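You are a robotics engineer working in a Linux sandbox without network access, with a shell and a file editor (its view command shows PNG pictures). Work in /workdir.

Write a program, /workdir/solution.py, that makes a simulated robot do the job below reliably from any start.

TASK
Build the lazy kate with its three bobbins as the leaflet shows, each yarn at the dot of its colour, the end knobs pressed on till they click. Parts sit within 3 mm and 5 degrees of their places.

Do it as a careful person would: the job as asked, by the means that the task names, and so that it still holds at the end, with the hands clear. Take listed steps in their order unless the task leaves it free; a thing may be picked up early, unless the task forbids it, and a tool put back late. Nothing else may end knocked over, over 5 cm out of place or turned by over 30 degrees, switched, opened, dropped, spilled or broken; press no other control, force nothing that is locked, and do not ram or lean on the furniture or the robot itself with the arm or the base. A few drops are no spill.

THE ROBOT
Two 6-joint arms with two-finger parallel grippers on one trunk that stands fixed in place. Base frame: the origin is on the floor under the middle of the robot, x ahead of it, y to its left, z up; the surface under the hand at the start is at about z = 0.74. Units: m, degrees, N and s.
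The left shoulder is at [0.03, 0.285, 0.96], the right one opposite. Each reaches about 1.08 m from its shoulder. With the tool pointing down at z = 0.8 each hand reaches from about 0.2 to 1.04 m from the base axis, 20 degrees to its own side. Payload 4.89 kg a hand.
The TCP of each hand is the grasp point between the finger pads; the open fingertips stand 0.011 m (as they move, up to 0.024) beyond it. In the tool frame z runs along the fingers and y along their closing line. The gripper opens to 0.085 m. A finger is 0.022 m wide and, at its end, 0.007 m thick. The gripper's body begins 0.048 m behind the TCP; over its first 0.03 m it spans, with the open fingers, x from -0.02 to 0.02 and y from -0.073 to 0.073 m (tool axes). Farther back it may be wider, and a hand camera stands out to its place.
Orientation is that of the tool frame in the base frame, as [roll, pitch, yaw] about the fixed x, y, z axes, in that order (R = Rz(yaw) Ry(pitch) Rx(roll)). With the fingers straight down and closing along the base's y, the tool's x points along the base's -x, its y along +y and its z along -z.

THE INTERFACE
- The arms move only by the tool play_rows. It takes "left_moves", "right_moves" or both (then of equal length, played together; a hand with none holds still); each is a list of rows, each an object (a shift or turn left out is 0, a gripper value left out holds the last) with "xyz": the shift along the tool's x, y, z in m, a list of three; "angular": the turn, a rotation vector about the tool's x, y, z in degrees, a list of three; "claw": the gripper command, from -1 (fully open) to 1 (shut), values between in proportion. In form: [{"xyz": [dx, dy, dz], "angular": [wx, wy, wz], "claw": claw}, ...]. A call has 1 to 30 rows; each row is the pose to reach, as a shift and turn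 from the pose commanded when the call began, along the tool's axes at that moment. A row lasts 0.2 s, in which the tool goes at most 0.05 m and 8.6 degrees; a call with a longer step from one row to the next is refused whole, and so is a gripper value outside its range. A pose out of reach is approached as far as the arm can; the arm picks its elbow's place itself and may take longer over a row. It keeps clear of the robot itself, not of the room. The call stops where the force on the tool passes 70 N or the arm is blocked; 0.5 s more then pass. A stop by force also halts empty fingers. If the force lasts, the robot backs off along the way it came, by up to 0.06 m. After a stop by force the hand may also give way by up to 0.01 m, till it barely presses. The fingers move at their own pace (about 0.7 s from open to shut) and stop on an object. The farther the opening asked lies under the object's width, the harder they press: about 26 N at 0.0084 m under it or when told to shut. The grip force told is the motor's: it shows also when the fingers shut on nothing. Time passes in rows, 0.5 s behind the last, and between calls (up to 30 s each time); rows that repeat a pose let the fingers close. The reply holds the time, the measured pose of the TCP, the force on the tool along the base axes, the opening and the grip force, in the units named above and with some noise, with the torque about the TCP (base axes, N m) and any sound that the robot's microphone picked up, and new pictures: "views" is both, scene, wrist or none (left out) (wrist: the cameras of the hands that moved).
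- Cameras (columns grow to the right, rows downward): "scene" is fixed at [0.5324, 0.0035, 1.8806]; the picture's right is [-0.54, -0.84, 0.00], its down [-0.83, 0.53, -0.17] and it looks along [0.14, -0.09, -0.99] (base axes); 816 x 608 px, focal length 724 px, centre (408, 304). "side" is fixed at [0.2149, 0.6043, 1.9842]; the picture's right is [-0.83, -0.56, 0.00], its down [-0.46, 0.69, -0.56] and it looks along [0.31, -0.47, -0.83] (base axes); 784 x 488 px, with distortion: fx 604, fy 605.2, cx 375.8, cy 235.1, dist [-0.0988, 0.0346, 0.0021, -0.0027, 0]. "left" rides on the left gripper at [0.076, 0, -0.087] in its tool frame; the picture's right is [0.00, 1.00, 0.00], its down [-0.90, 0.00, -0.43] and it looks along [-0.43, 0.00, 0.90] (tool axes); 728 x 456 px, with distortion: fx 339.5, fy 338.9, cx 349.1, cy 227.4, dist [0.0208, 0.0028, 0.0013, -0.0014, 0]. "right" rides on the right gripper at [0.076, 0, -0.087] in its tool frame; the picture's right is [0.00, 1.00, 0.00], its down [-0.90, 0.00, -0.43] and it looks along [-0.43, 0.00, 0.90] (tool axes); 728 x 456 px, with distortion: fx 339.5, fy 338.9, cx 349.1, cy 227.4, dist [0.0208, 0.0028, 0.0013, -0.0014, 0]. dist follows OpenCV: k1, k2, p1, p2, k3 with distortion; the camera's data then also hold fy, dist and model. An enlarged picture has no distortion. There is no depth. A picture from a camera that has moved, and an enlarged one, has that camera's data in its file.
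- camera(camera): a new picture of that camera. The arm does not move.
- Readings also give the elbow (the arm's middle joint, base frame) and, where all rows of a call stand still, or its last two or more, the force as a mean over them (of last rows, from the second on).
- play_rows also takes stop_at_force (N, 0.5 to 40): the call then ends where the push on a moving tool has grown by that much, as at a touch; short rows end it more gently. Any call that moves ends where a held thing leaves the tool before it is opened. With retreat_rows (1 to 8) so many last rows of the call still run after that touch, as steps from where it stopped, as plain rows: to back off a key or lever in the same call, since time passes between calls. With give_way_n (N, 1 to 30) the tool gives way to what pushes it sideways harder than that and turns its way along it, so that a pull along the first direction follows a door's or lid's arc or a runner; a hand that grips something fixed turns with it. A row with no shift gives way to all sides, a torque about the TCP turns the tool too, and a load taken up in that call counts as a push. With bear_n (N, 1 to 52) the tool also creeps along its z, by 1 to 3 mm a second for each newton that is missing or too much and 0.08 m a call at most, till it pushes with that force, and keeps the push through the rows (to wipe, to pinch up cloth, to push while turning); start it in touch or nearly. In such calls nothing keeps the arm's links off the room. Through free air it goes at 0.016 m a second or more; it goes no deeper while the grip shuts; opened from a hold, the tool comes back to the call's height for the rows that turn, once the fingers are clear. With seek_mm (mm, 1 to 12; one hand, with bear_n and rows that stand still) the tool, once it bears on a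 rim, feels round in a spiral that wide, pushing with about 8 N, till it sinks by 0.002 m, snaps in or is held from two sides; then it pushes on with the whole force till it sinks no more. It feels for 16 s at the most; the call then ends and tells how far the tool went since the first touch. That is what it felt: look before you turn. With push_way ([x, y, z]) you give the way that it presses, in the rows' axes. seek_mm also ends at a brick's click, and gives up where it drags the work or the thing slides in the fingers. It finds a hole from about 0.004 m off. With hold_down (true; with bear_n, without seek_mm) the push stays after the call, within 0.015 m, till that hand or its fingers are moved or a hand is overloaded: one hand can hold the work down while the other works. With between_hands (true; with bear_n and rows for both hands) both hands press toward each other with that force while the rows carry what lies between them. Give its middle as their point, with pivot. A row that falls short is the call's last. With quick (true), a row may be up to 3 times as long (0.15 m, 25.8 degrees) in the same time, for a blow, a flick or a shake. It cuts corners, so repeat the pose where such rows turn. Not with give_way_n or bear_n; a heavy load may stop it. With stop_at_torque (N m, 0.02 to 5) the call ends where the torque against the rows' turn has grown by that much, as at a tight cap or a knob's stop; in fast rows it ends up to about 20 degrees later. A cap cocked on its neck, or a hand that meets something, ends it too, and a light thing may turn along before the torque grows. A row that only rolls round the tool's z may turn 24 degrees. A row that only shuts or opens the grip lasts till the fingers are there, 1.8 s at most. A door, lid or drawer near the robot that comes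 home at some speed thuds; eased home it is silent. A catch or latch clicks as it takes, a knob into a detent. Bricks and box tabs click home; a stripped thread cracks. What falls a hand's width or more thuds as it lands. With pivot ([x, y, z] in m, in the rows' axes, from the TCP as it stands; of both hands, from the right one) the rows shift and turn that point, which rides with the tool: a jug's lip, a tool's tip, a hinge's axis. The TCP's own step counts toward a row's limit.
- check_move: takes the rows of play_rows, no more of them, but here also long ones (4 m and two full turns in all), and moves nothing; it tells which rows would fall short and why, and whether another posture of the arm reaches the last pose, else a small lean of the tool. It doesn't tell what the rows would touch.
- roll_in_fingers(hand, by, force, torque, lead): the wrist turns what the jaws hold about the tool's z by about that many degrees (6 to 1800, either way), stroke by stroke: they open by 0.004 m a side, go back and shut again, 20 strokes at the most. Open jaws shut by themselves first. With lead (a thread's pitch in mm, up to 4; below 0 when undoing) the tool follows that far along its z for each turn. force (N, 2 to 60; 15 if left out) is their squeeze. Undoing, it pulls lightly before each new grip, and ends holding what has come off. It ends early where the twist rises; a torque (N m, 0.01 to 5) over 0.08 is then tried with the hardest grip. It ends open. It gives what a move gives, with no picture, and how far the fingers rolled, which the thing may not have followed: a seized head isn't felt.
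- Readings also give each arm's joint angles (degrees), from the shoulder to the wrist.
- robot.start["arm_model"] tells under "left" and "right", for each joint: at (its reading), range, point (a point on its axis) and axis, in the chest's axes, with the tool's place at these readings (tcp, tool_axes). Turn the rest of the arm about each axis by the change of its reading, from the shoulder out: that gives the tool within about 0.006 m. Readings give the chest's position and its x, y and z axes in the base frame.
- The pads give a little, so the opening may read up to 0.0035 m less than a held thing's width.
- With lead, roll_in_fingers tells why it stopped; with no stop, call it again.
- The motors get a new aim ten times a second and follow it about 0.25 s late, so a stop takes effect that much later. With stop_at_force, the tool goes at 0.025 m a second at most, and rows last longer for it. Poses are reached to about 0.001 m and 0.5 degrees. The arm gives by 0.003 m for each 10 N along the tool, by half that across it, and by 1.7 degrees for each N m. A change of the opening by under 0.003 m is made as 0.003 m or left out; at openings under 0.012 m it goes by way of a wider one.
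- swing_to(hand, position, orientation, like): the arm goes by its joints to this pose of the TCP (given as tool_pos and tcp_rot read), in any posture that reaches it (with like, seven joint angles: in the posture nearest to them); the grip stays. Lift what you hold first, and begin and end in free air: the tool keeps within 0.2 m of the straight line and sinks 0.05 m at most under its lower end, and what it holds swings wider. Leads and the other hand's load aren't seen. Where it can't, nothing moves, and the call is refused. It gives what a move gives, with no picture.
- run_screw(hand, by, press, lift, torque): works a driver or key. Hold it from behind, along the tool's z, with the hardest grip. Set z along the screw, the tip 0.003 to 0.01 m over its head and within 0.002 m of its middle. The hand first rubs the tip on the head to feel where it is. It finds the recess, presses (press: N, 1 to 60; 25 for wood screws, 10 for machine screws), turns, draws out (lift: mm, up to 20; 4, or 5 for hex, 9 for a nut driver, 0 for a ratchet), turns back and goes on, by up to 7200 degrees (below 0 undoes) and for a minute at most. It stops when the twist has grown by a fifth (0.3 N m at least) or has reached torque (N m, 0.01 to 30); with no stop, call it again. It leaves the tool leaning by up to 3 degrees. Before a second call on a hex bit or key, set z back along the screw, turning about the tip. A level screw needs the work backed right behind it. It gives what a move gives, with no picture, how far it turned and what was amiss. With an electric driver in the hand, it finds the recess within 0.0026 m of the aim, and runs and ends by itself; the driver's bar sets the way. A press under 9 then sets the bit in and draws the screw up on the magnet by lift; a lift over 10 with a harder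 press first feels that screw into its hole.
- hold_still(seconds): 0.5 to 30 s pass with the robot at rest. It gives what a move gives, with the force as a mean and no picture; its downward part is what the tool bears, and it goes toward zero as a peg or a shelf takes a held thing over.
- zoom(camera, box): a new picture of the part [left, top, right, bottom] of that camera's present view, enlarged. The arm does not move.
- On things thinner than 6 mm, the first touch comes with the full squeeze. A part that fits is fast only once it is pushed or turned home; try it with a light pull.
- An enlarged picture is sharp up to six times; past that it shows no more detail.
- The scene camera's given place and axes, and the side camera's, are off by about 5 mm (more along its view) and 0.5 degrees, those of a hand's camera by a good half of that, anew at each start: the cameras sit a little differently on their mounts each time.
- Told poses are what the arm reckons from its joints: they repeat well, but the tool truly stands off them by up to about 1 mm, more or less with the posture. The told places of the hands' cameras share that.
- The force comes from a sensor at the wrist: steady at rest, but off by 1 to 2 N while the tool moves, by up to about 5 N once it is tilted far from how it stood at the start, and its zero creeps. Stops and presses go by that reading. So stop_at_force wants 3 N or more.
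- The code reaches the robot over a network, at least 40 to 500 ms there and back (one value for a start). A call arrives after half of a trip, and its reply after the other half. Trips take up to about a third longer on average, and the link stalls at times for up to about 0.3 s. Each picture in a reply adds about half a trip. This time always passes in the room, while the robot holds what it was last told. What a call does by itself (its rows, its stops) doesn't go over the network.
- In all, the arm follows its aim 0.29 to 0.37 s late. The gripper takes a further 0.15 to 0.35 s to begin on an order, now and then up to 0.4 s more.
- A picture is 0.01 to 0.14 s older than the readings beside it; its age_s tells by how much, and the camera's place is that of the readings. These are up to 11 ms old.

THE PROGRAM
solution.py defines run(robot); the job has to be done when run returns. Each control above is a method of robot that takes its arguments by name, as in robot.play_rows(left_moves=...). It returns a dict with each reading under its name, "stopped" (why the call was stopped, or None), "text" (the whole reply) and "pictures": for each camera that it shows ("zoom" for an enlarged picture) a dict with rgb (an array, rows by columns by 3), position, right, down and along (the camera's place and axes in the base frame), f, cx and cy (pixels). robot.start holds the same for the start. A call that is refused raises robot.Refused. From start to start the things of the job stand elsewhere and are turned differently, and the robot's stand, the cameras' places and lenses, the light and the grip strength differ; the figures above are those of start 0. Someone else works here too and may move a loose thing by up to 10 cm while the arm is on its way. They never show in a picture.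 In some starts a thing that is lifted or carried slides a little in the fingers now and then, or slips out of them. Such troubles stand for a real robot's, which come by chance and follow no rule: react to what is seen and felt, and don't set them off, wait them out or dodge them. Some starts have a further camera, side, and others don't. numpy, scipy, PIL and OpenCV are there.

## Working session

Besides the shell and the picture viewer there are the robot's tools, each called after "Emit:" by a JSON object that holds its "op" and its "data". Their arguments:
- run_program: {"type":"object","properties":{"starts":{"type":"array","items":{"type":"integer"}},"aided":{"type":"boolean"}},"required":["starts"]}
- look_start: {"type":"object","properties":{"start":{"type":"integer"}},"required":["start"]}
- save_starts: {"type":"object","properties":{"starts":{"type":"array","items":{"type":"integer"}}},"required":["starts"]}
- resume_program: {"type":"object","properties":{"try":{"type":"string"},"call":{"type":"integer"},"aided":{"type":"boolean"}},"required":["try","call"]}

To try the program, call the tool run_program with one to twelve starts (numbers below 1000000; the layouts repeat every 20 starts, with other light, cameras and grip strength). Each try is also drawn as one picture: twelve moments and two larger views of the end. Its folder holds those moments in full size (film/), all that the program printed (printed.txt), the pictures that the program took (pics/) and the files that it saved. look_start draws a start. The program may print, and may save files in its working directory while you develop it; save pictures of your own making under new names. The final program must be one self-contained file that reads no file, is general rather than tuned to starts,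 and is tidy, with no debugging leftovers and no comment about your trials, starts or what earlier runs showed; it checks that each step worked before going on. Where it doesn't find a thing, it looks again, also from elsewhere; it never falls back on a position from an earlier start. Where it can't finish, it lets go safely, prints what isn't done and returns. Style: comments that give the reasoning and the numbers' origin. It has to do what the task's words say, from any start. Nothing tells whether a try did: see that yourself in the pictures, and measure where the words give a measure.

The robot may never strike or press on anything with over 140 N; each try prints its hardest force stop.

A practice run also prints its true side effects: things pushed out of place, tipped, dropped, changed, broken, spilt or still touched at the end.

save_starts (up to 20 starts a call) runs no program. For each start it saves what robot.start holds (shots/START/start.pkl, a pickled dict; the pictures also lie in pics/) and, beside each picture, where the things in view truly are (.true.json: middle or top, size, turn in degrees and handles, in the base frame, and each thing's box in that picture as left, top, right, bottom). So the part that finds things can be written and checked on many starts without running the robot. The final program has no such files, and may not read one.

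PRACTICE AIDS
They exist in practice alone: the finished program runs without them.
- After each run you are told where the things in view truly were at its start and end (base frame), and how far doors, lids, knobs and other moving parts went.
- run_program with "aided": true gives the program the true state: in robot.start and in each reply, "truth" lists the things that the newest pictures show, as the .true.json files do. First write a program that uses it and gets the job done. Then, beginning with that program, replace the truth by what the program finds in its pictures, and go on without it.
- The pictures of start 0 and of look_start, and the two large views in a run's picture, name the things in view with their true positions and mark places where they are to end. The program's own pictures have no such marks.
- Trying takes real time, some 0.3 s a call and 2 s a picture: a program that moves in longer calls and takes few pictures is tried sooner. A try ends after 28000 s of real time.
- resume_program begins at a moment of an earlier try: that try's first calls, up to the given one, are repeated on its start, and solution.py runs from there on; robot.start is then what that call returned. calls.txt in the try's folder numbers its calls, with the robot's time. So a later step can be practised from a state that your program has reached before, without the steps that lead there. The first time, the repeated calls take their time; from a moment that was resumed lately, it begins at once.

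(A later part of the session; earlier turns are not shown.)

```bash
cd /workdir && diff -ru src_042 src | head -600
```

```text
diff -ru src_042/b_shapes.py src/b_shapes.py
--- src_042/b_shapes.py	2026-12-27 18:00:47.585891803 +0000
+++ src/b_shapes.py	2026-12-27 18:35:39.104002428 +0000
@@ -83,7 +83,7 @@
         self.middle = np.array([0, middle_y * MM, -self.half[2]])
         self.circles = np.array(circles, float).reshape(-1, 4) * MM
         self.width, self.height = 2 * self.half[1:]
-        self.hull = self.middle + self.half * list(itertools.product((-1, 1), repeat=3))
+        self.hull = self.middle + self.half * list(itertools.product(np.linspace(-1, 1, 9), (-1, 1), (-1, 1)))
 
     def outline(self, eye, fine):
         """Points and tangents of the circles, and of each edge of a face that is turned toward eye."""
@@ -136,6 +136,7 @@
 
 BASE = Board((290, 100, 32), [c for x in (-95, 0, 95) for c in ((x, 0, 4.15, -1), (x, -42.1, 9, 0.1))], -6, 0.8)
 BAR = Board((240, 26, 12), [(x, 0, 3.3, 0) for x in (-95, 0, 95)], bevel=0.8)
+TIPPED_BAR = Board((240, 12, 26))     # the same, standing on a narrow side
 THICK_TRAY = Board((270, 220, 28), bevel=0.8)
 THIN_TRAY = Board((260, 260, 12), bevel=0.8)
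 TABLE = Board((2000, 3000, 40))       # more than the hands reach
@@ -156,7 +157,8 @@
 YARNS = ("red", "yellow", "blue")
 PARTS = {"rod": ROD, "washer": WASHER, "whorl": WHORL, "flange": FLANGE, "bar": BAR, "knob": KNOB,
          **{yarn + " core": CORE for yarn in YARNS}}
-SHAPES = {"table": TABLE, "base": BASE, "thick tray": THICK_TRAY, "thin tray": THIN_TRAY, "leaflet": LEAFLET, **PARTS}
+SHAPES = {"table": TABLE, "base": BASE, "thick tray": THICK_TRAY, "thin tray": THIN_TRAY, "leaflet": LEAFLET,
+          "tipped bar": TIPPED_BAR, **PARTS}
 
 
 class Thing:
@@ -172,3 +174,11 @@
 
     def distance(self, points):
         return self.shape.distance(self.pose.inverse()(points))
+
+    def top_up(self):
+        """The same thing. But the bar, which is alike on opposite faces, is told by the face that it turns up most."""
+        if self.shape is not BAR:
+            return self
+        roll = max(range(0, 360, 90), key=lambda roll: (self.pose.R @ turn([1, 0, 0], roll))[2, 2])
+        name, R = "tipped bar" if roll % 180 else "bar", self.pose.R @ turn([1, 0, 0], roll)
+        return Thing(name, Pose(self.middle - R @ SHAPES[name].middle, R), self.score)
diff -ru src_042/d_survey.py src/d_survey.py
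--- src_042/d_survey.py	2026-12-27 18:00:47.585935633 +0000
+++ src/d_survey.py	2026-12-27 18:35:39.104292258 +0000
@@ -204,7 +204,7 @@
         if thing:
             self.loose.remove(thing)
             self.visited.append(thing)
-        return thing
+        return thing and thing.top_up()
 
     def find(self, chart, name, count, least=PLAUSIBLE):
         """The best count patches of this thing's colour whose edges fit its shape too."""
@@ -213,6 +213,7 @@
             if isinstance(shape, Board):
                 halves = (0, 180) if shape is BASE else (0,)        # only the base has a front
                 turns = [turn(UP, yaw + by + half) for by in (-3, -1.5, 0, 1.5, 3) for half in halves]
+                turns += [R @ turn([1, 0, 0], 90) for R in turns if shape is BAR]
             else:
                 turns = [np.eye(3)] + [lying(yaw) for yaw in range(0, 180, 12) if shape is CORE]
             loose = shape not in (BASE, THICK_TRAY, THIN_TRAY)
diff -ru src_042/f_job.py src/f_job.py
--- src_042/f_job.py	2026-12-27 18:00:47.585910143 +0000
+++ src/f_job.py	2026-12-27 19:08:41.481012030 +0000
@@ -6,7 +6,7 @@
 # rests on the rods' shoulders, 3 mm clear of the flanges.
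 TOPS = {kind: top * MM for kind, top in
         dict(rod=131, washer=9, whorl=23, core=93, flange=103, bar=118, knob=141).items()}
-BITES = {"rod": 52 * MM, "core": 25 * MM, "knob": 18 * MM}     # how far the fingertips reach down a tall part
+BITES = {"rod": 52 * MM, "core": 25 * MM, "knob": 18 * MM, "bar": 10 * MM}     # how far the fingertips reach down it
 SAFE_HEIGHT = 0.19          # over the table: the finished kate is 169 mm high
 SPARE = 12 * MM             # by so much the fingers open wider than a part
 SEEN = 0.2                  # the agreement from which a thing counts as seen; a fit to nothing gives half of that
@@ -47,17 +47,32 @@
         return
     along, askew = half_turn(heading(thing.pose.R[:, 0])), swing(UP, thing.pose.axis)
     # The bar is taken off its middle, toward the hand's camera, which then sees an end hole.
-    yaws, offs = ([along], (18, 41, 64)) if shape is BAR else (range(-110, 111, 10), (0,))
+    yaws, offs = ([along], (18, 41, 64)) if thing.kind == "bar" else (range(-110, 111, 10), (0,))
     for yaw, off, lean in itertools.product(yaws, offs, (0, -15, 15, -30, 30)):
         # The fingers' lower corner stays 2 mm over what the thing stands on.
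         bite = min(BITES.get(thing.kind, 1), shape.height - 2 * MM - corner(lean))
-        if bite > 4 * MM:
-            R = askew @ pointing_down(yaw, lean)
-            # The hand comes straight down, so its fingers should close level even on a thing that leans.
+        R = askew @ pointing_down(yaw, lean)
+        # The hand comes straight down, so its fingers should close level even on a thing that leans.
+        if bite > 4 * MM and (thing.kind != "bar" or abs(R[2, 1]) < 0.2):
             cost = abs(yaw - favoured) / 60 + abs(lean) / 5 + (off - offs[0]) / 10 + 20 * abs(R[2, 1])
             yield cost, tool(thing.pose(-bite * UP) - askew @ turn(UP, yaw)[:, 0] * off * MM, R)
 
 
+def attitudes(thing):
+    """How a thing that was seen from afar may truly be turned: the likely ways, and the others."""
+    if thing.kind == "bar":     # it rests on a broad or a narrow side, or else against or across something
+        def turns(*ranges):
+            return [turn(UP, heading(thing.pose.R[:, 0]) + yaw) @ turn([0, 1, 0], pitch) @ turn([1, 0, 0], roll)
+                    for yaw, pitch, roll in itertools.product(*ranges)]
+
+        return turns(range(-8, 9), [0], [0, 90]), turns(range(-6, 7, 2), range(-10, 11, 5), range(0, 180, 30))
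+    likely = [turn(UP, by) @ thing.pose.R for by in range(-8, 9, 4)] if thing.lies else [np.eye(3), thing.pose.R]
+    # A rod may lean in its socket, a knob may lie or be upside down, and the rest may lean on a board's edge.
+    tilts = {"rod": (1.5,), "knob": (90, 179)}.get(thing.kind, (10, 20, 30, 45, 60, 75, 90))
+    return likely, [turn(UP, way) @ turn([0, 1, 0], tilt)
+                    for tilt in tilts for way in range(0, 360, 15 if 40 < tilt < 140 else 30)]
+
+
 def plain_grip(name):
     """How a standing part sits in the fingers when it is taken from straight above."""
     thing = Thing(name, Pose())
@@ -238,37 +253,34 @@
 
     def locate(self, views, thing, span):
         """A loose thing's pose from close views. Which level it rests on, and how, is tried out too."""
-        shape, floors = thing.shape, self.table.floors(thing.middle, 25 * MM)
-        if thing.kind == "rod":
+        name, middle = "bar" if thing.kind == "bar" else thing.name, thing.middle
+        shape, floors = SHAPES[name], self.table.floors(middle, 25 * MM)
+        if name == "rod":
             shape, floors = rod_top(ROD.height - SOCKET_DEPTH), [self.table.level + THICK_TRAY.height]
-        middle = thing.pose(shape.middle)
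+            middle = thing.pose(shape.middle)
 
-        def guesses(turns, floors):
+        def guesses(turns):
             for R, floor in itertools.product(turns, floors):
                 height = resting(shape, R, middle, floor)(shape.middle)[2]
                 yield resting(shape, R, views[0].at_height(middle, height), floor)
 
-        if shape is BAR or thing.lies:
-            turns = [turn(UP, by) @ thing.pose.R for by in range(-8, 9, 1 if shape is BAR else 4)]
-        else:
-            turns = [np.eye(3), thing.pose.R]
+        likely, others = attitudes(thing)
         step = min(MM, shape.width / 16)        # or a rod's tip is taken for its shoulder
-        pose, score = fit(views, shape, guesses(turns, floors), grid(span, step), step, [2 * MM, 2 * MM, MM, 1, 1, 3])
+        pose, score = fit(views, shape, guesses(likely), grid(span, step), step, [2 * MM, 2 * MM, MM, 1, 1, 3])
 
-        # A rod may lean in its socket, and other parts on a board's edge. A knob looks much alike however it lies.
-        if shape is not BAR and (score < 1.5 * SEEN or shape is KNOB or shape in DISCS and len(floors) > 1):
-            tilts = {"rod": (1.5,), "knob": (90, 179)}.get(thing.kind, (10, 20, 30, 45, 60, 75, 90))
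-            turns = [turn(UP, way) @ turn([0, 1, 0], tilt)
-                     for tilt in tilts for way in range(0, 360, 15 if 40 < tilt < 140 else 30)]
+        # The bar's straight edges half fit any attitude, as do a knob and a disc that is near a board's edge.
+        sure = 0.5 if shape is BAR else 1 if shape is KNOB or shape in DISCS and len(floors) > 1 else 1.5 * SEEN
+        if score < sure:
             step = np.clip(shape.width / 30, 0.5 * MM, 1.5 * MM)
-            other = fit(views, shape, guesses(turns, floors), grid(span, step), step, [3 * MM] * 3 + [8] * 3)
+            other = fit(views, shape, guesses(others), grid(span, step), step, [3 * MM] * 3 + [8] * 3)
             if other[1] > 1.15 * score:     # so many more guesses fit a little better by chance alone
                 pose, score = other
         if score < SEEN:
-            raise Setback(f"the {thing.name} is not where it was")
-        if angle_between(pose.axis, UP) < (1 if thing.kind == "rod" else 4):     # within the fit's noise
-            pose = Pose(pose.p, swing(pose.axis, UP) @ pose.R)
-        return Thing(thing.name, pose, thing.score)
+            raise Setback(f"the {name} is not where it was")
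+        found = Thing(name, pose, thing.score).top_up()
+        if angle_between(found.pose.axis, UP) < (1 if name == "rod" else 4):     # within the fit's noise
+            found = Thing(found.name, Pose(found.pose.p, swing(found.pose.axis, UP) @ found.pose.R), found.score)
+        return found
 
     def locate_lying_rod(self, hand, thing):
         """Its ends lie where the lines of sight from two places, 70 mm to either side of it, meet."""
@@ -328,13 +340,13 @@
             return grasp, gap, hover, hand.within_reach(high)
 
         def hover_over():
-            grasp, gap, hover, high = approach()
-            if gap < 0.8 * MM or clearance(hover, opening_for(thing), table.things()) < 2 * MM:
+            (grasp, gap, hover, high), opening = approach(), opening_for(thing)
+            if gap < 0.8 * MM or clearance(hover, opening, table.things()) < 2 * MM:
                 self.draw_out(thing)
                 raise Setback(f"the {name} had to be drawn into the open")
             astray = np.linalg.norm(hand.aim.offset_to(hover) * [1, 1, 0, 0.2, 0.2, 0.2])
-            if astray > 1.5 * MM or hand.aim.p[2] > hover.p[2] + 10 * MM:
-                hand.move(*[high] * int(astray > 20 * MM), hover)
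+            if astray > 1.5 * MM or hand.aim.p[2] > hover.p[2] + 10 * MM or abs(hand.opening - opening) > 4 * MM:
+                hand.move(*[high] * int(astray > 20 * MM), hover, opening=opening)
             return grasp
 
         high = approach()[3]
@@ -347,6 +359,10 @@
             thing = self.locate_lying_rod(hand, thing)
         else:
             views = [hand.look(thing.hull, 20 * MM)]
+            if name == "bar":       # a view along it tells little of its height, so one from the side is added
+                across = high.R[:, 1] * np.sign(high.R[:, 1] @ (hand.shoulder * [1, 0, 1] - high.p))
+                hand.move(hand.within_reach(high.shifted(70 * MM * across)))
+                views.append(hand.look(thing.hull, 20 * MM))
             thing = self.locate(views, thing, 14 * MM)
         if name != "rod":       # from close by a rod mirrors the dark hand, and shows worse
             hover_over()
@@ -398,22 +414,28 @@
         raise Setback(f"the hands cannot get at the {thing.name}")
 
     def release(self, hand):
-        """Open, and rise clear."""
-        opening, hand.load = opening_for(hand.load), None
-        high = hand.within_reach(hand.aim.raised(max(50 * MM, self.safe_level(hand, hand.aim) - hand.aim.p[2])))
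-        hand.move(hand.aim, hand.aim.raised(24 * MM), high, step=[FAST, 12 * MM, FAST], opening=opening)
+        """Open, and rise clear. A finger that the bar leans on is first drawn out from under it."""
+        load, hand.load = hand.load, None
+        clear = hand.aim.shifted(24 * MM * (-hand.aim.axis if load.shape is TIPPED_BAR else UP))
+        high = hand.within_reach(clear.raised(max(26 * MM, self.safe_level(hand, clear) - clear.p[2])))
+        hand.move(hand.aim, clear, high, step=[FAST, 12 * MM, FAST], opening=opening_for(load))
 
     def put_down(self, hand, place):
         """Stand the load on a free spot; or, if the grip does not allow that, lay it where a better one can be had."""
         load, table = hand.load, self.table
         turns = [load.upright(yaw) if load.tilt < 55 else load.level(yaw) for yaw in (0, 45, -45, 90, -90)]
+        if load.shape is TIPPED_BAR:        # 12 mm wide and 26 high, it falls flat from a lean of 25 degrees on
+            turns = [R @ turn([1, 0, 0], lean) for R in turns for lean in (35, -35)]
         worst = 2 if load.tilt > 55 and load.kind != "rod" else 8       # only a grasp rated under 6 stands it up
         for spot, R in itertools.product(table.free_spots([0.68, 0.3 * hand.outward]), turns):
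             floor = table.floors(spot, 0)[0]
             thing = Thing(load.name, resting(load.shape, R @ load.pose.R, spot, floor))
+            tool = thing.pose * load.pose.inverse()
+            if load.shape is TIPPED_BAR:
+                fallen = spot + 12 * MM * unit(thing.pose.axis * [1, 1, 0])
+                thing = Thing("bar", resting(BAR, turn(UP, heading(thing.pose.R[:, 0])), fallen, floor))
             others = [other for other in table.things() if other.hull[:, 2].max() > floor + 2 * MM]
             gaps = (min(other.distance(thing.hull).min(), thing.distance(other.hull).min()) for other in others)
-            tool = thing.pose * load.pose.inverse()
             if (all(table.floors(point, 8 * MM) == [floor] for point in thing.hull[::1 + len(thing.hull) // 24])
                     and all(gap >= 18 * MM for gap in gaps)
                     and clearance(tool, opening_for(load), others) > 8 * MM
@@ -644,10 +666,10 @@
             if self.confirm(self.nearest(self.table.base.p), name, place, (0, 60)):
                 return
         hand = self.holder() or self.pick(name, place)
-        for _ in range(2):      # a part that lay on its side is stood up, after being moved if need be
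+        for _ in range(2):      # a part that lay on its side is set right, after being moved if need be
             if hand.load.tilt > 38 and name == "rod" and np.hypot(*hand.load.pose.p[:2]) > BITES["rod"] + 15 * MM:
                 hand = self.hand_over(hand, place)
-            elif hand.load.tilt > 38:
+            elif hand.load.tilt > 38 or hand.load.shape is TIPPED_BAR:
                 self.put_down(hand, place)
                 hand = self.pick(name, place)
         self.aimed_at = name, place
diff -ru src_042/z_log.py src/z_log.py
--- src_042/z_log.py	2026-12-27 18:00:47.585952433 +0000
+++ src/z_log.py	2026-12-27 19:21:26.401700637 +0000
@@ -28,7 +28,7 @@
 for n in('add','press','put_down','hand_over','draw_out'):_wrap(n)
 _wrap('prepare',lambda s,r:(s.yarns,s.table.level,_things(s)));_wrap('look_round',lambda s,r,*a:_things(s))
 _wrap('calibrate',lambda s,r,h:(h.mount.p*1000,Rotation.from_matrix(h.mount.R).as_rotvec(degrees=True),s.table.base.p,heading(s.table.base.R[:,0])))
-_wrap('options',lambda s,r,h,t,p:f'{h.side} yaw {heading(-r[0][2].R[:,0]):.0f} lean {angle_between(r[0][2].axis,-UP):.0f} rating {r[0][0]:.1f} gap {r[0][1]*1000:.1f}')
+_wrap('options',lambda s,r,h,t,p:r and f'{h.side} yaw {heading(-r[0][2].R[:,0]):.0f} lean {angle_between(r[0][2].axis,-UP):.0f} rating {r[0][0]:.1f} gap {r[0][1]*1000:.1f}')
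 _wrap('gauge',lambda s,r,h:f'{(h.load.pose.p*1000).round(1)} {np.degrees(h.load.pose.axis[:2]).round(1)} yaw {heading(h.load.pose.R[:,0]):.1f}')
 _wrap('gauge_rod',lambda s,r,h:f'{(h.load.pose.p*1000).round(1)}')
 _wrap('pick',lambda s,h,n,p:f'{(h.load.pose.p*1000).round(1)} {np.degrees(h.load.pose.axis[:2]).round(1)}')
```

```bash
cd /workdir && cat src/a_head.py src/b_shapes.py src/e_hand.py
```

```text
"""Build the lazy kate as its leaflet shows.

The leaflet's order is: the three rods into the base, thin ends up; over each rod a washer, a whorl, the wound
core of its dot's colour and a flange; the top bar over all three; and a knob on each rod, pressed till it clicks.

The scene camera tells roughly where each part is, by its colour and outline. A bore finds a rod only from 1 to
3 mm off, which is less than the cameras' mounts are off. So the hand cameras are first calibrated on the base.
They then measure each part by fitting its outline to the edges in enlarged pictures: before it is gripped, in the
fingers, and in its place. The last stretch of each approach is felt by force.

A check that fails raises Setback. The job then looks round afresh and tries that step again.
"""

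import copy
import functools
import itertools

import cv2
import numpy as np
from scipy.optimize import least_squares
from scipy.spatial.transform import Rotation

MM = 0.001
UP = np.array([0.0, 0.0, 1.0])


class Setback(Exception):
    """A step went otherwise than planned. The job then looks round and tries again."""


# ---------------------------------------------------------------- geometry

def unit(v):
    v = np.asarray(v, float)
    return v / np.maximum(np.linalg.norm(v, axis=-1, keepdims=True), 1e-12)


def turn(axis, degrees):
    """The rotation matrix about an axis."""
    return Rotation.from_rotvec(unit(axis) * np.radians(degrees)).as_matrix()


def angle_between(a, b):
    return float(np.degrees(np.arccos(np.clip(unit(a) @ unit(b), -1, 1))))


def heading(v):
    """The direction of v in the plan, in degrees from x."""
    return float(np.degrees(np.arctan2(v[1], v[0])))


def half_turn(degrees):
    """The same line's heading between -90 and 90."""
    return (degrees + 90) % 180 - 90


def swing(a, b):
    """The smallest rotation that takes direction a to direction b."""
    axis = np.cross(a, b)
    if np.linalg.norm(axis) < 1e-9:     # in line: any axis across them will do
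        axis = np.cross(a, [0.6, 0.8, 0.1])
    return turn(axis, angle_between(a, b))


def crossing(starts, throughs):
    """The point nearest to the lines that lead from each start through a second point."""
    ways = unit(np.subtract(throughs, starts))
    across = np.eye(3) - ways[:, :, None] * ways[:, None]
    return np.linalg.solve(across.sum(axis=0), np.einsum("nij,nj->i", across, starts))


class Pose:
    """A rigid placement: pose(points) maps the thing's own axes to the outer frame."""

    def __init__(self, p=(0, 0, 0), R=None):
        self.p = np.array(p, float)
        self.R = np.eye(3) if R is None else np.array(R, float)

    def __call__(self, points):
        return np.asarray(points, float) @ self.R.T + self.p

    def __mul__(self, other):
        return Pose(self(other.p), self.R @ other.R)

    def inverse(self):
        return Pose(-self.p @ self.R, self.R.T)

    def shifted(self, by):
        return Pose(self.p + by, self.R)

    def raised(self, by):
        return self.shifted(UP * by)

    def nudged(self, six):
        """Shifted and turned (radians, about its own origin) along the outer axes."""
        return Pose(self.p + six[:3], Rotation.from_rotvec(six[3:]).as_matrix() @ self.R)

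    def offset_to(self, other):
        """The six numbers that nudge this pose into the other."""
        return np.r_[other.p - self.p, Rotation.from_matrix(other.R @ self.R.T).as_rotvec()]

    @property
    def axis(self):
        return self.R[:, 2]


# ------------------------------------------------------------------ shapes
# A shape's origin is the middle of its top face and its z points up. All sizes
# are in mm, as measured in enlarged pictures of the parts.

def circle(radius, z, centre=(0, 0), count=48):
    """Points, tangents and outward directions round a level circle."""
    a = np.linspace(0, 2 * np.pi, count, endpoint=False)
    out = np.stack([np.cos(a), np.sin(a), 0 * a], 1)
    return radius * out + [centre[0], centre[1], z], np.cross(UP, out), out


def segment(a, b, spacing=4 * MM):
    """Points and tangents along a straight edge."""
    count = max(2, int(np.linalg.norm(b - a) / spacing))
    along = (np.arange(count)[:, None] + 0.5) / count
    return a + along * (b - a), np.tile(unit(b - a), (count, 1))


def joined(curves):
    """The points and the tangents of several curves as one."""
    return np.concatenate([c[0] for c in curves]), np.concatenate([c[1] for c in curves])


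class Turned:
    """A round part, given by its (radius, height) profile from the top's middle outward and down."""

    def __init__(self, *profile, faint=(), smooth=(), sunk=()):
        self.sunk = sunk        # corners of the profile that the rim hides in a view from the side
        self.faint = faint      # corners that only a close look tells from their neighbours
        self.smooth = smooth    # rounded corners, which show only against what lies behind them
        self.profile = np.array(profile, float) * MM
        self.squash = np.ones(3)
        self.radius = self.profile[:, 0].max()
        self.height = -self.profile[:, 1].min()
        self.width = 2 * self.radius
        self.half = np.array([self.radius, self.radius, self.height / 2])
        self.middle = -self.half[2] * UP
        self.hull = np.concatenate([circle(r, z, count=16)[0] for r, z in self.profile])

    def outline(self, eye, fine):
        """Points and tangents of the edges that show from eye (in the part's own axes)."""
        steps = np.diff(self.profile, axis=0)
        normals = unit(np.stack([-steps[:, 1], steps[:, 0]], 1))
        curves = []
        for i, (r, z) in enumerate(self.profile):
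            end_on = unit(eye - z * UP)[2] * np.sign(z - self.middle[2]) > 0.35     # over 20 degrees above that face
            if r > 0 and (fine or i not in self.faint) and (end_on or i not in self.sunk):
                points, tangents, out = circle(r, z, count=int(np.clip(r / MM * 4, 16, 64)))
                faces = normals[max(i - 1, 0):i + 1]        # the two that meet in this corner
                facing = [np.sum((nr * out + nz * UP) * (eye - points), 1) > 0 for nr, nz in faces]
                shown = facing[0] ^ facing[-1] if i in self.smooth else facing[0] | facing[-1]
                curves.append((points[shown], tangents[shown]))
        for (r0, z0), (r1, z1), (nr, nz) in zip(self.profile, self.profile[1:], normals):
            # A wall's silhouette is where the line of sight grazes it.
            if nr > 0.5 and z0 - z1 > 2 * MM:
                cosine = (r0 + (z0 - eye[2]) * nz / nr) / max(np.hypot(*eye[:2]), 1e-6)
                for side in (-1, 1) if abs(cosine) < 1 else ():
                    a = np.arctan2(eye[1], eye[0]) + side * np.arccos(cosine)
                    out = np.array([np.cos(a), np.sin(a), 0])
                    curves.append(segment(r0 * out + z0 * UP, r1 * out + z1 * UP, max(2 * MM, (z0 - z1) / 20)))
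        return [part * self.squash for part in joined(curves)]

    def squashed(self, *by):
        """The same part, its outline scaled along its axes: rubber gives in a grip."""
        other = copy.copy(self)
        other.squash = np.array(by, float)
        return other

    def distance(self, points):
        """Signed distance to the enclosing cylinder."""
        return outside([np.hypot(points[..., 0], points[..., 1]) - self.radius,
                        abs(points[..., 2] + self.height / 2) - self.height / 2])


class Board:
    """A box with circles (x, y, radius, z) marked on or bored into its top face."""

    def __init__(self, size, circles=(), middle_y=0, bevel=0):
        self.corner = (np.array(size, float) - bevel) * MM / 2      # an edge shows along the middle of its bevel
        self.half = np.array(size, float) * MM / 2
        self.middle = np.array([0, middle_y * MM, -self.half[2]])
        self.circles = np.array(circles, float).reshape(-1, 4) * MM
        self.width, self.height = 2 * self.half[1:]
        self.hull = self.middle + self.half * list(itertools.product(np.linspace(-1, 1, 9), (-1, 1), (-1, 1)))

    def outline(self, eye, fine):
        """Points and tangents of the circles, and of each edge of a face that is turned toward eye."""
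        curves = []
        if eye[2] > 0:
            curves += [circle(r, z, (x, y), 24) for x, y, r, z in self.circles]
        for i, j in ((0, 1), (0, 2), (1, 2)):
            for si, sj in itertools.product((-1, 1), repeat=2):
                if max(si * (eye - self.middle)[i] - self.half[i], sj * (eye - self.middle)[j] - self.half[j]) > 0:
                    at, along = np.zeros(3), np.zeros(3)
                    at[[i, j]] = si * self.corner[i], sj * self.corner[j]
                    along[3 - i - j] = self.corner[3 - i - j]
                    curves.append(segment(self.middle + at - along, self.middle + at + along, 8 * MM))
        return joined(curves)

    def distance(self, points):
        """Signed distance to the box."""
        return outside(np.moveaxis(abs(points - self.middle) - self.half, -1, 0))


def outside(gaps):
    """The signed distance to a box, from the signed gaps along its axes."""
    gaps = np.asarray(gaps)
    return np.linalg.norm(np.maximum(gaps, 0), axis=0) + np.minimum(gaps.max(axis=0), 0)


def two_ended(height, *profile, **corners):
    """A round part that is the same either way up, from the upper half of its profile."""
    last = 2 * len(profile) - 1
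    return Turned(*profile, *[(r, -height - z) for r, z in reversed(profile)],
                  **{kind: which + tuple(last - i for i in which) for kind, which in corners.items()})


def ring(radius, height):
    """A disc with 0.8 mm chamfers, whose 8.6 mm bore has a 1 mm lead-in."""
    return two_ended(height, (4.3, -1), (5.3, 0), (radius - 0.8, 0), (radius, -0.8), faint=(1, 2), sunk=(0,))


def rod_top(length):
    """So much (m) of a rod from its thin end down."""
    shaft = [(3, -25), (4, -25.5), (4, -length / MM)] if length > 26 * MM else [(3, -length / MM)]
    return Turned((0, 0), (1.8, 0), (3, -3), *shaft)


PLACES = np.array([[-95, 0, 0], [0, 0, 0], [95, 0, 0]]) * MM     # the base's holes, 6 mm off its centre line
DOTS = PLACES + [0, -42.1 * MM, 0]                               # the coloured dot before each hole
SOCKETS = np.array([[-35, 75, 0], [20, 75, 0], [75, 75, 0]]) * MM    # where the thick tray holds the rods
HOLE_DEPTH = 21 * MM
SOCKET_DEPTH = 22 * MM

BASE = Board((290, 100, 32), [c for x in (-95, 0, 95) for c in ((x, 0, 4.15, -1), (x, -42.1, 9, 0.1))], -6, 0.8)
BAR = Board((240, 26, 12), [(x, 0, 3.3, 0) for x in (-95, 0, 95)], bevel=0.8)
TIPPED_BAR = Board((240, 12, 26))     # the same, standing on a narrow side
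THICK_TRAY = Board((270, 220, 28), bevel=0.8)
THIN_TRAY = Board((260, 260, 12), bevel=0.8)
TABLE = Board((2000, 3000, 40))       # more than the hands reach
LEAFLET = Board((420, 300, 4))
LEAFLET_LEAN = 60                     # degrees from level
ROD = Turned((0, 0), (1.8, 0), (3, -3), (3, -25), (4, -25.5), (4, -151), (3, -152), (0, -152))
ROD_HEAD = Turned((0, 0), (1.8, 0), (3, -3), (3, -6), smooth=(2, 3))
ROD_FOOT = Turned((4, -147), (4, -151), (3, -152), smooth=(0, 1, 2))
WASHER = ring(15, 9)
WHORL = ring(28, 14)
FLANGE = ring(28, 10)
CORE = two_ended(70, (3.8, 0), (5.25, 0), (6.25, -2.4), (16.8, -1.5), (19, -0.8), (21.2, -3),
                 faint=(1,), smooth=(4, 5), sunk=(0, 1, 2, 3))
KNOB = Turned((0, 0), (9, -1.8), (11.5, -6.8), (11.5, -18.9), (7.9, -22), (4.2, -22), (3, -21),
              smooth=(2,), sunk=(5, 6))
DISCS = WASHER, WHORL, FLANGE

YARNS = ("red", "yellow", "blue")
PARTS = {"rod": ROD, "washer": WASHER, "whorl": WHORL, "flange": FLANGE, "bar": BAR, "knob": KNOB,
         **{yarn + " core": CORE for yarn in YARNS}}
SHAPES = {"table": TABLE, "base": BASE, "thick tray": THICK_TRAY, "thin tray": THIN_TRAY, "leaflet": LEAFLET,
          "tipped bar": TIPPED_BAR, **PARTS}


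class Thing:
    """A named shape at a pose. score tells how surely it was seen there."""

    def __init__(self, name, pose, score=1.0):
        self.name, self.pose, self.score = name, pose, score
        self.kind = name.split()[-1]
        self.shape = SHAPES[name]
        self.middle = pose(self.shape.middle)
        self.hull = pose(self.shape.hull)
        self.lies = angle_between(pose.axis, UP) > 60 and self.shape not in DISCS

    def distance(self, points):
        return self.shape.distance(self.pose.inverse()(points))

    def top_up(self):
        """The same thing. But the bar, which is alike on opposite faces, is told by the face that it turns up most."""
        if self.shape is not BAR:
            return self
        roll = max(range(0, 360, 90), key=lambda roll: (self.pose.R @ turn([1, 0, 0], roll))[2, 2])
        name, R = "tipped bar" if roll % 180 else "bar", self.pose.R @ turn([1, 0, 0], roll)
        return Thing(name, Pose(self.middle - R @ SHAPES[name].middle, R), self.score)


# ------------------------------------------------------------------ moving

FULL_OPEN = 85 * MM
HALF_FINGER = 11 * MM                       # a finger is 22 mm wide
CAMERA_AT = np.array([76, 0, -87]) * MM     # the hand camera in the tool frame
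FAST = 45 * MM                              # a row's length in free air; 50 mm are allowed
STRETCH = 0.79                              # from the second joint to the fourth; by arm_model 0.817 at the most


def pointing_down(yaw, lean=0):
    """At yaw 0 the fingers close along y and the camera is on the robot's side. A lean above 0 lifts that side."""
    return turn(UP, yaw) @ turn([0, 1, 0], lean) @ np.diag([-1.0, 1.0, -1.0])


def camera_on(point, R, distance, off):
    """The tool pose of orientation R whose camera sees point from distance, off degrees from the tool's z."""
    ray = np.array([-np.sin(np.radians(off)), 0, np.cos(np.radians(off))])
    return Pose(point - R @ (CAMERA_AT + distance * ray), R)


def tip_reach(opening):
    """How far the fingertips stand beyond the TCP: they ride on 57 mm links, 11 mm out when open, 24 when shut."""
    return 0.024 - 0.057 + np.sqrt(0.057 ** 2 - (opening / 2 - 0.006) ** 2)


def pressing(point, yaw, lean):
    """The tool's pose in which the shut fingertips, or their lower edge if they lean, are at point."""
    R = pointing_down(yaw, lean)
    return Pose(point - R @ [-HALF_FINGER * np.sign(lean), 0, tip_reach(0)], R)


@functools.lru_cache(maxsize=None)
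def gripper(millimetres):
    """The gripper at this opening, as boxes (the camera's first) and as points on them, in the tool frame.

    The spans (mm) are the task's figures, filled in from pictures of the hand."""
    gap, tip = millimetres / 2, tip_reach(millimetres * MM) / MM
    spans = [((62, 100), (-14, 14), (-118, -80)), ((-56, -31), (-18, 18), (-124, -80)),
             ((-42, 42), (-42, 42), (-300, -95)), ((-20, 20), (-73, 73), (-100, -48))]
    for side in (-1, 1):
        spans += [((-11, 11), (side * gap, side * (gap + 7.5)), (tip - 38, tip)),
                  ((-9, 9), (side * (gap + 7.5), side * (gap + 15)), (tip - 42, tip - 6)),
                  ((-18, 18), (side * gap, side * (gap + 38)), (tip - 65, tip - 41))]
    boxes, points = [], []
    for span in np.sort(spans):
        size = np.ptp(span, axis=1)
        boxes.append((Board(size), Pose(np.r_[span[:2].mean(axis=1), span[2, 1]] * MM)))
        ticks = [np.linspace(*ends, min(8, 2 + int(length / 6))) for ends, length in zip(span, size)]
        lattice = np.array(list(itertools.product(*ticks)))
        points.append(lattice[np.any(np.isclose(lattice[..., None], span), axis=(1, 2))] * MM)
    return boxes, np.concatenate(points)


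def clearance(tool, opening, things):
    """The least gap between the gripper, on its way straight down to this pose, and the things that reach up to it."""
    boxes, points = gripper(round(opening / MM))
    points, gaps, hulls = tool(points), [], []
    for thing in things:
        top = thing.hull[:, 2].max()
        overlap = top - points[:, 2].min() - 1.5 * MM       # heights are good to 1.5 mm
        rises = np.arange(0, overlap, 8 * MM)[:, None, None] * UP
        if len(rises):
            gaps.append(thing.distance(points[points[:, 2] < top + 10 * MM] + rises).min())
            hulls += list(tool.inverse()(thing.hull - rises))
    return min(gaps + [box.distance(np.concatenate(hulls) - at.p).min() for box, at in boxes]) if gaps else 1.0


class Load(Thing):
    """A thing in the fingers, placed in the tool frame."""

    def __init__(self, name, pose):
        super().__init__(name, pose)
        self.foot = pose(-self.shape.height * UP)
        self.tilt = angle_between(pose.axis, -UP)

    @classmethod
    def taken(cls, thing, tool):
        """The flat pads centre the thing, and square it to their closing line."""
        pose = tool.inverse() * thing.pose
        axis = unit(pose.axis * [1, 0, 1])
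        if thing.shape is CORE and axis[2] > 0:     # either end will do as its top
            axis = -axis
        R = np.column_stack([np.cross([0, 1, 0], axis), [0, 1, 0], axis])
        return cls(thing.name, Pose(pose(thing.shape.middle) * [1, 0, 1] - R @ thing.shape.middle, R))

    def upright(self, yaw):
        """The tool's orientation, about yaw, in which the load stands upright."""
        R = pointing_down(yaw)
        return swing(R @ self.pose.axis, UP) @ R

    def level(self, yaw):
        """The tool's orientation, about yaw, in which the load lies level."""
        R = pointing_down(yaw)
        return swing(R @ self.pose.axis, R @ self.pose.axis * [1, 1, 0]) @ R

    def over(self, point, yaw):
        """The tool's pose in which the load stands upright with its lower end at point."""
        R = self.upright(yaw)
        return Pose(point - R @ self.foot, R)


class Hand:
    """One arm with its gripper and camera."""

    def __init__(self, robot, side):
        self.robot, self.side = robot, side
        self.outward = 1 if side == "left" else -1
        self.shoulder = np.array([0.06, 0.42 * self.outward, 0.96])     # where the first two joints' axes cross
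        self.clicks = 0             # heard during this hand's moves
        self.read(robot.start)
        self.aim = self.pose        # the commanded pose, from which rows are reckoned
        self.lens = View(robot.start["pictures"][side])
        self.eye = self.pose.inverse() * self.lens.told
        self.mount = Pose()         # how the camera sits off its told place
        self.load = None

    def read(self, reply):
        self.reply = reply
        self.pose = Pose(reply[self.side + "_tool_pos"],
                         Rotation.from_euler("xyz", reply[self.side + "_tcp_rot"], degrees=True).as_matrix())
        self.opening = reply[self.side + "_width"]
        sounds = [line for line in reply["text"].splitlines() if line.startswith("heard")]
        self.clicks += sum("snap" in sound or "click" in sound for sound in sounds)

    def rows_to(self, targets, step):
        """Poses from the aim through the targets, at most 8 degrees and a step (one, or one a target) apart."""
        poses, last = [], self.aim
        for target, step in zip(targets, np.broadcast_to(step, len(targets))):
            six = last.offset_to(target)
            count = int(np.ceil(max(np.linalg.norm(six[:3]) / step, np.degrees(np.linalg.norm(six[3:])) / 8, 1e-6)))
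            poses += [last.nudged(six * k / count) for k in range(1, count + 1)]
            last = target
        return poses

    def row(self, pose):
        relative = self.aim.inverse() * pose
        angular = Rotation.from_matrix(relative.R).as_rotvec(degrees=True)
        return {"xyz": relative.p.tolist(), "angular": angular.tolist()}

    def move(self, *targets, step=FAST, opening=None, **feel):
        """Go through the targets, and come to rest. With options to feel its way by, the move may end early."""
        poses = self.rows_to(targets, step)
        poses += poses[-1:] * (not feel)
        for first in range(0, len(poses), 30):
            part = poses[first:first + 30]
            rows = [self.row(pose) for pose in part]
            if opening is not None:
                rows[0]["claw"] = float(np.clip(1 - 2 * opening / FULL_OPEN, -1, 1))
            self.read(self.robot.play_rows(**{self.side + "_moves": rows}, **feel))
            self.aim = part[-1]
            if self.reply["stopped"]:
                break
        # The arm's own aim shifts unseen where it stops or falls short, so ours is drawn toward the readings.
        error = self.aim.offset_to(self.pose)
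        off, turned = np.linalg.norm(error[:3]), np.degrees(np.linalg.norm(error[3:]))
        astray = self.reply["stopped"] or off > 8 * MM or turned > 2
        self.aim = self.pose if astray else self.aim.nudged(0.4 * error)
        if self.load and not self.grips(self.load.shape):
            lost, self.load = self.load, None
            raise Setback(f"the {lost.name} has left the fingers")
        if astray and not feel:
            raise Setback(f"the {self.side} arm did not arrive: {self.reply['stopped']}")

    def grips(self, shape):
        """Whether the opening fits the shape; pads and rubber give by a few millimetres."""
        return -2.5 * MM < shape.width - self.opening < (10 * MM if shape is WASHER else 4 * MM)

    def burden(self):
        """At rest: the upward force on the tool, and the torque about the fingers' closing line."""
        self.read(self.robot.hold_still(seconds=0.6))
        force, torque = self.reply[self.side + "_force"], self.reply[self.side + "_wrist_torque"]
        return np.array([force[2], torque @ self.pose.R[:, 1]])

    def line_up(self, target, point, within):
        """Steer out what joint friction leaves between a point of the tool and its place in target.

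        The tool sinks 2 mm with each correction, so that no joint has to reverse for the way down."""
        for _ in range(4):
            error = (self.pose * Pose(point)).offset_to(target * Pose(point)) * [1, 1, 0, 1, 1, 1]
            if np.linalg.norm(error[:2]) < within and abs(error[5]) < within / 0.1:     # the bar's ends are 0.1 m out
                break
            self.move((self.aim * Pose(point)).nudged(0.7 * error).raised(-2 * MM) * Pose(-point))

    def overreach(self, pose):
        """By how much the arm would be stretched too far. The lengths are those of arm_model.

        The arm folds in an upright plane that passes 134 mm outside the wrist, and the 100 mm link
        between its fourth joint and the wrist lies in that plane, square to the tool."""
        wrist = pose([0, 0, -0.242]) - self.shoulder
        ahead = np.sqrt(max(wrist[0] ** 2 + wrist[1] ** 2 - 0.134 ** 2, 1e-6))
        way = turn(UP, heading(wrist) + self.outward * np.degrees(np.arctan2(0.134, ahead)))[:, 0]
        link = 0.1 * unit([-pose.axis[2], pose.axis @ way])
        return max(0, ahead - link[0] - np.sqrt(max(STRETCH ** 2 - (wrist[2] - link[1]) ** 2, 0)))

    def within_reach(self, pose):
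        """The pose, drawn in level toward the shoulder as far as need be."""
        return pose.shifted(unit((self.shoulder - pose([0, 0, -0.242])) * [1, 1, 0]) * self.overreach(pose))

    def reaches(self, pose):
        """The robot's own word on it, where there is any hope."""
        if self.overreach(pose) >= 30 * MM:
            return False
        return "fall short" not in self.robot.check_move(**{self.side + "_moves": [self.row(pose)]})["text"]

    def carried(self):
        return Thing(self.load.name, self.pose * self.load.pose)

    def look(self, points=None, margin=0, at_load=False):
        """A picture: the whole view, or the part round these points, at most six times enlarged."""
        if points is None:
            picture = self.robot.camera(camera=self.side)["pictures"][self.side]
        else:
            camera = self.pose * self.eye * self.mount
            ways = np.vstack([camera.R.T[:2], -camera.R.T[:2]])
            pixels = self.lens.project(np.reshape(points, (-1, 1, 3)) + margin * ways, camera).reshape(-1, 2)
            pixels = np.clip(pixels, 0, self.lens.size)
            half = self.lens.size * np.clip(np.max(np.ptp(pixels, axis=0) / self.lens.size), 1 / 6, 0.98) / 2
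            middle = np.clip((pixels.min(0) + pixels.max(0)) / 2, half, self.lens.size - half)
            box = np.r_[middle - half, middle + half].tolist()
            picture = self.robot.zoom(camera=self.side, box=box)["pictures"]["zoom"]
        view = View(picture, self.mount)
        boxes = gripper(round(self.opening / MM))[0][4 if at_load else 1:]      # only the fingers can hide a load
        view.blockers = [(box, self.pose * at) for box, at in boxes]
        if self.load and not at_load:
            view.blockers.append((self.load.shape, self.carried().pose))
        return view
```

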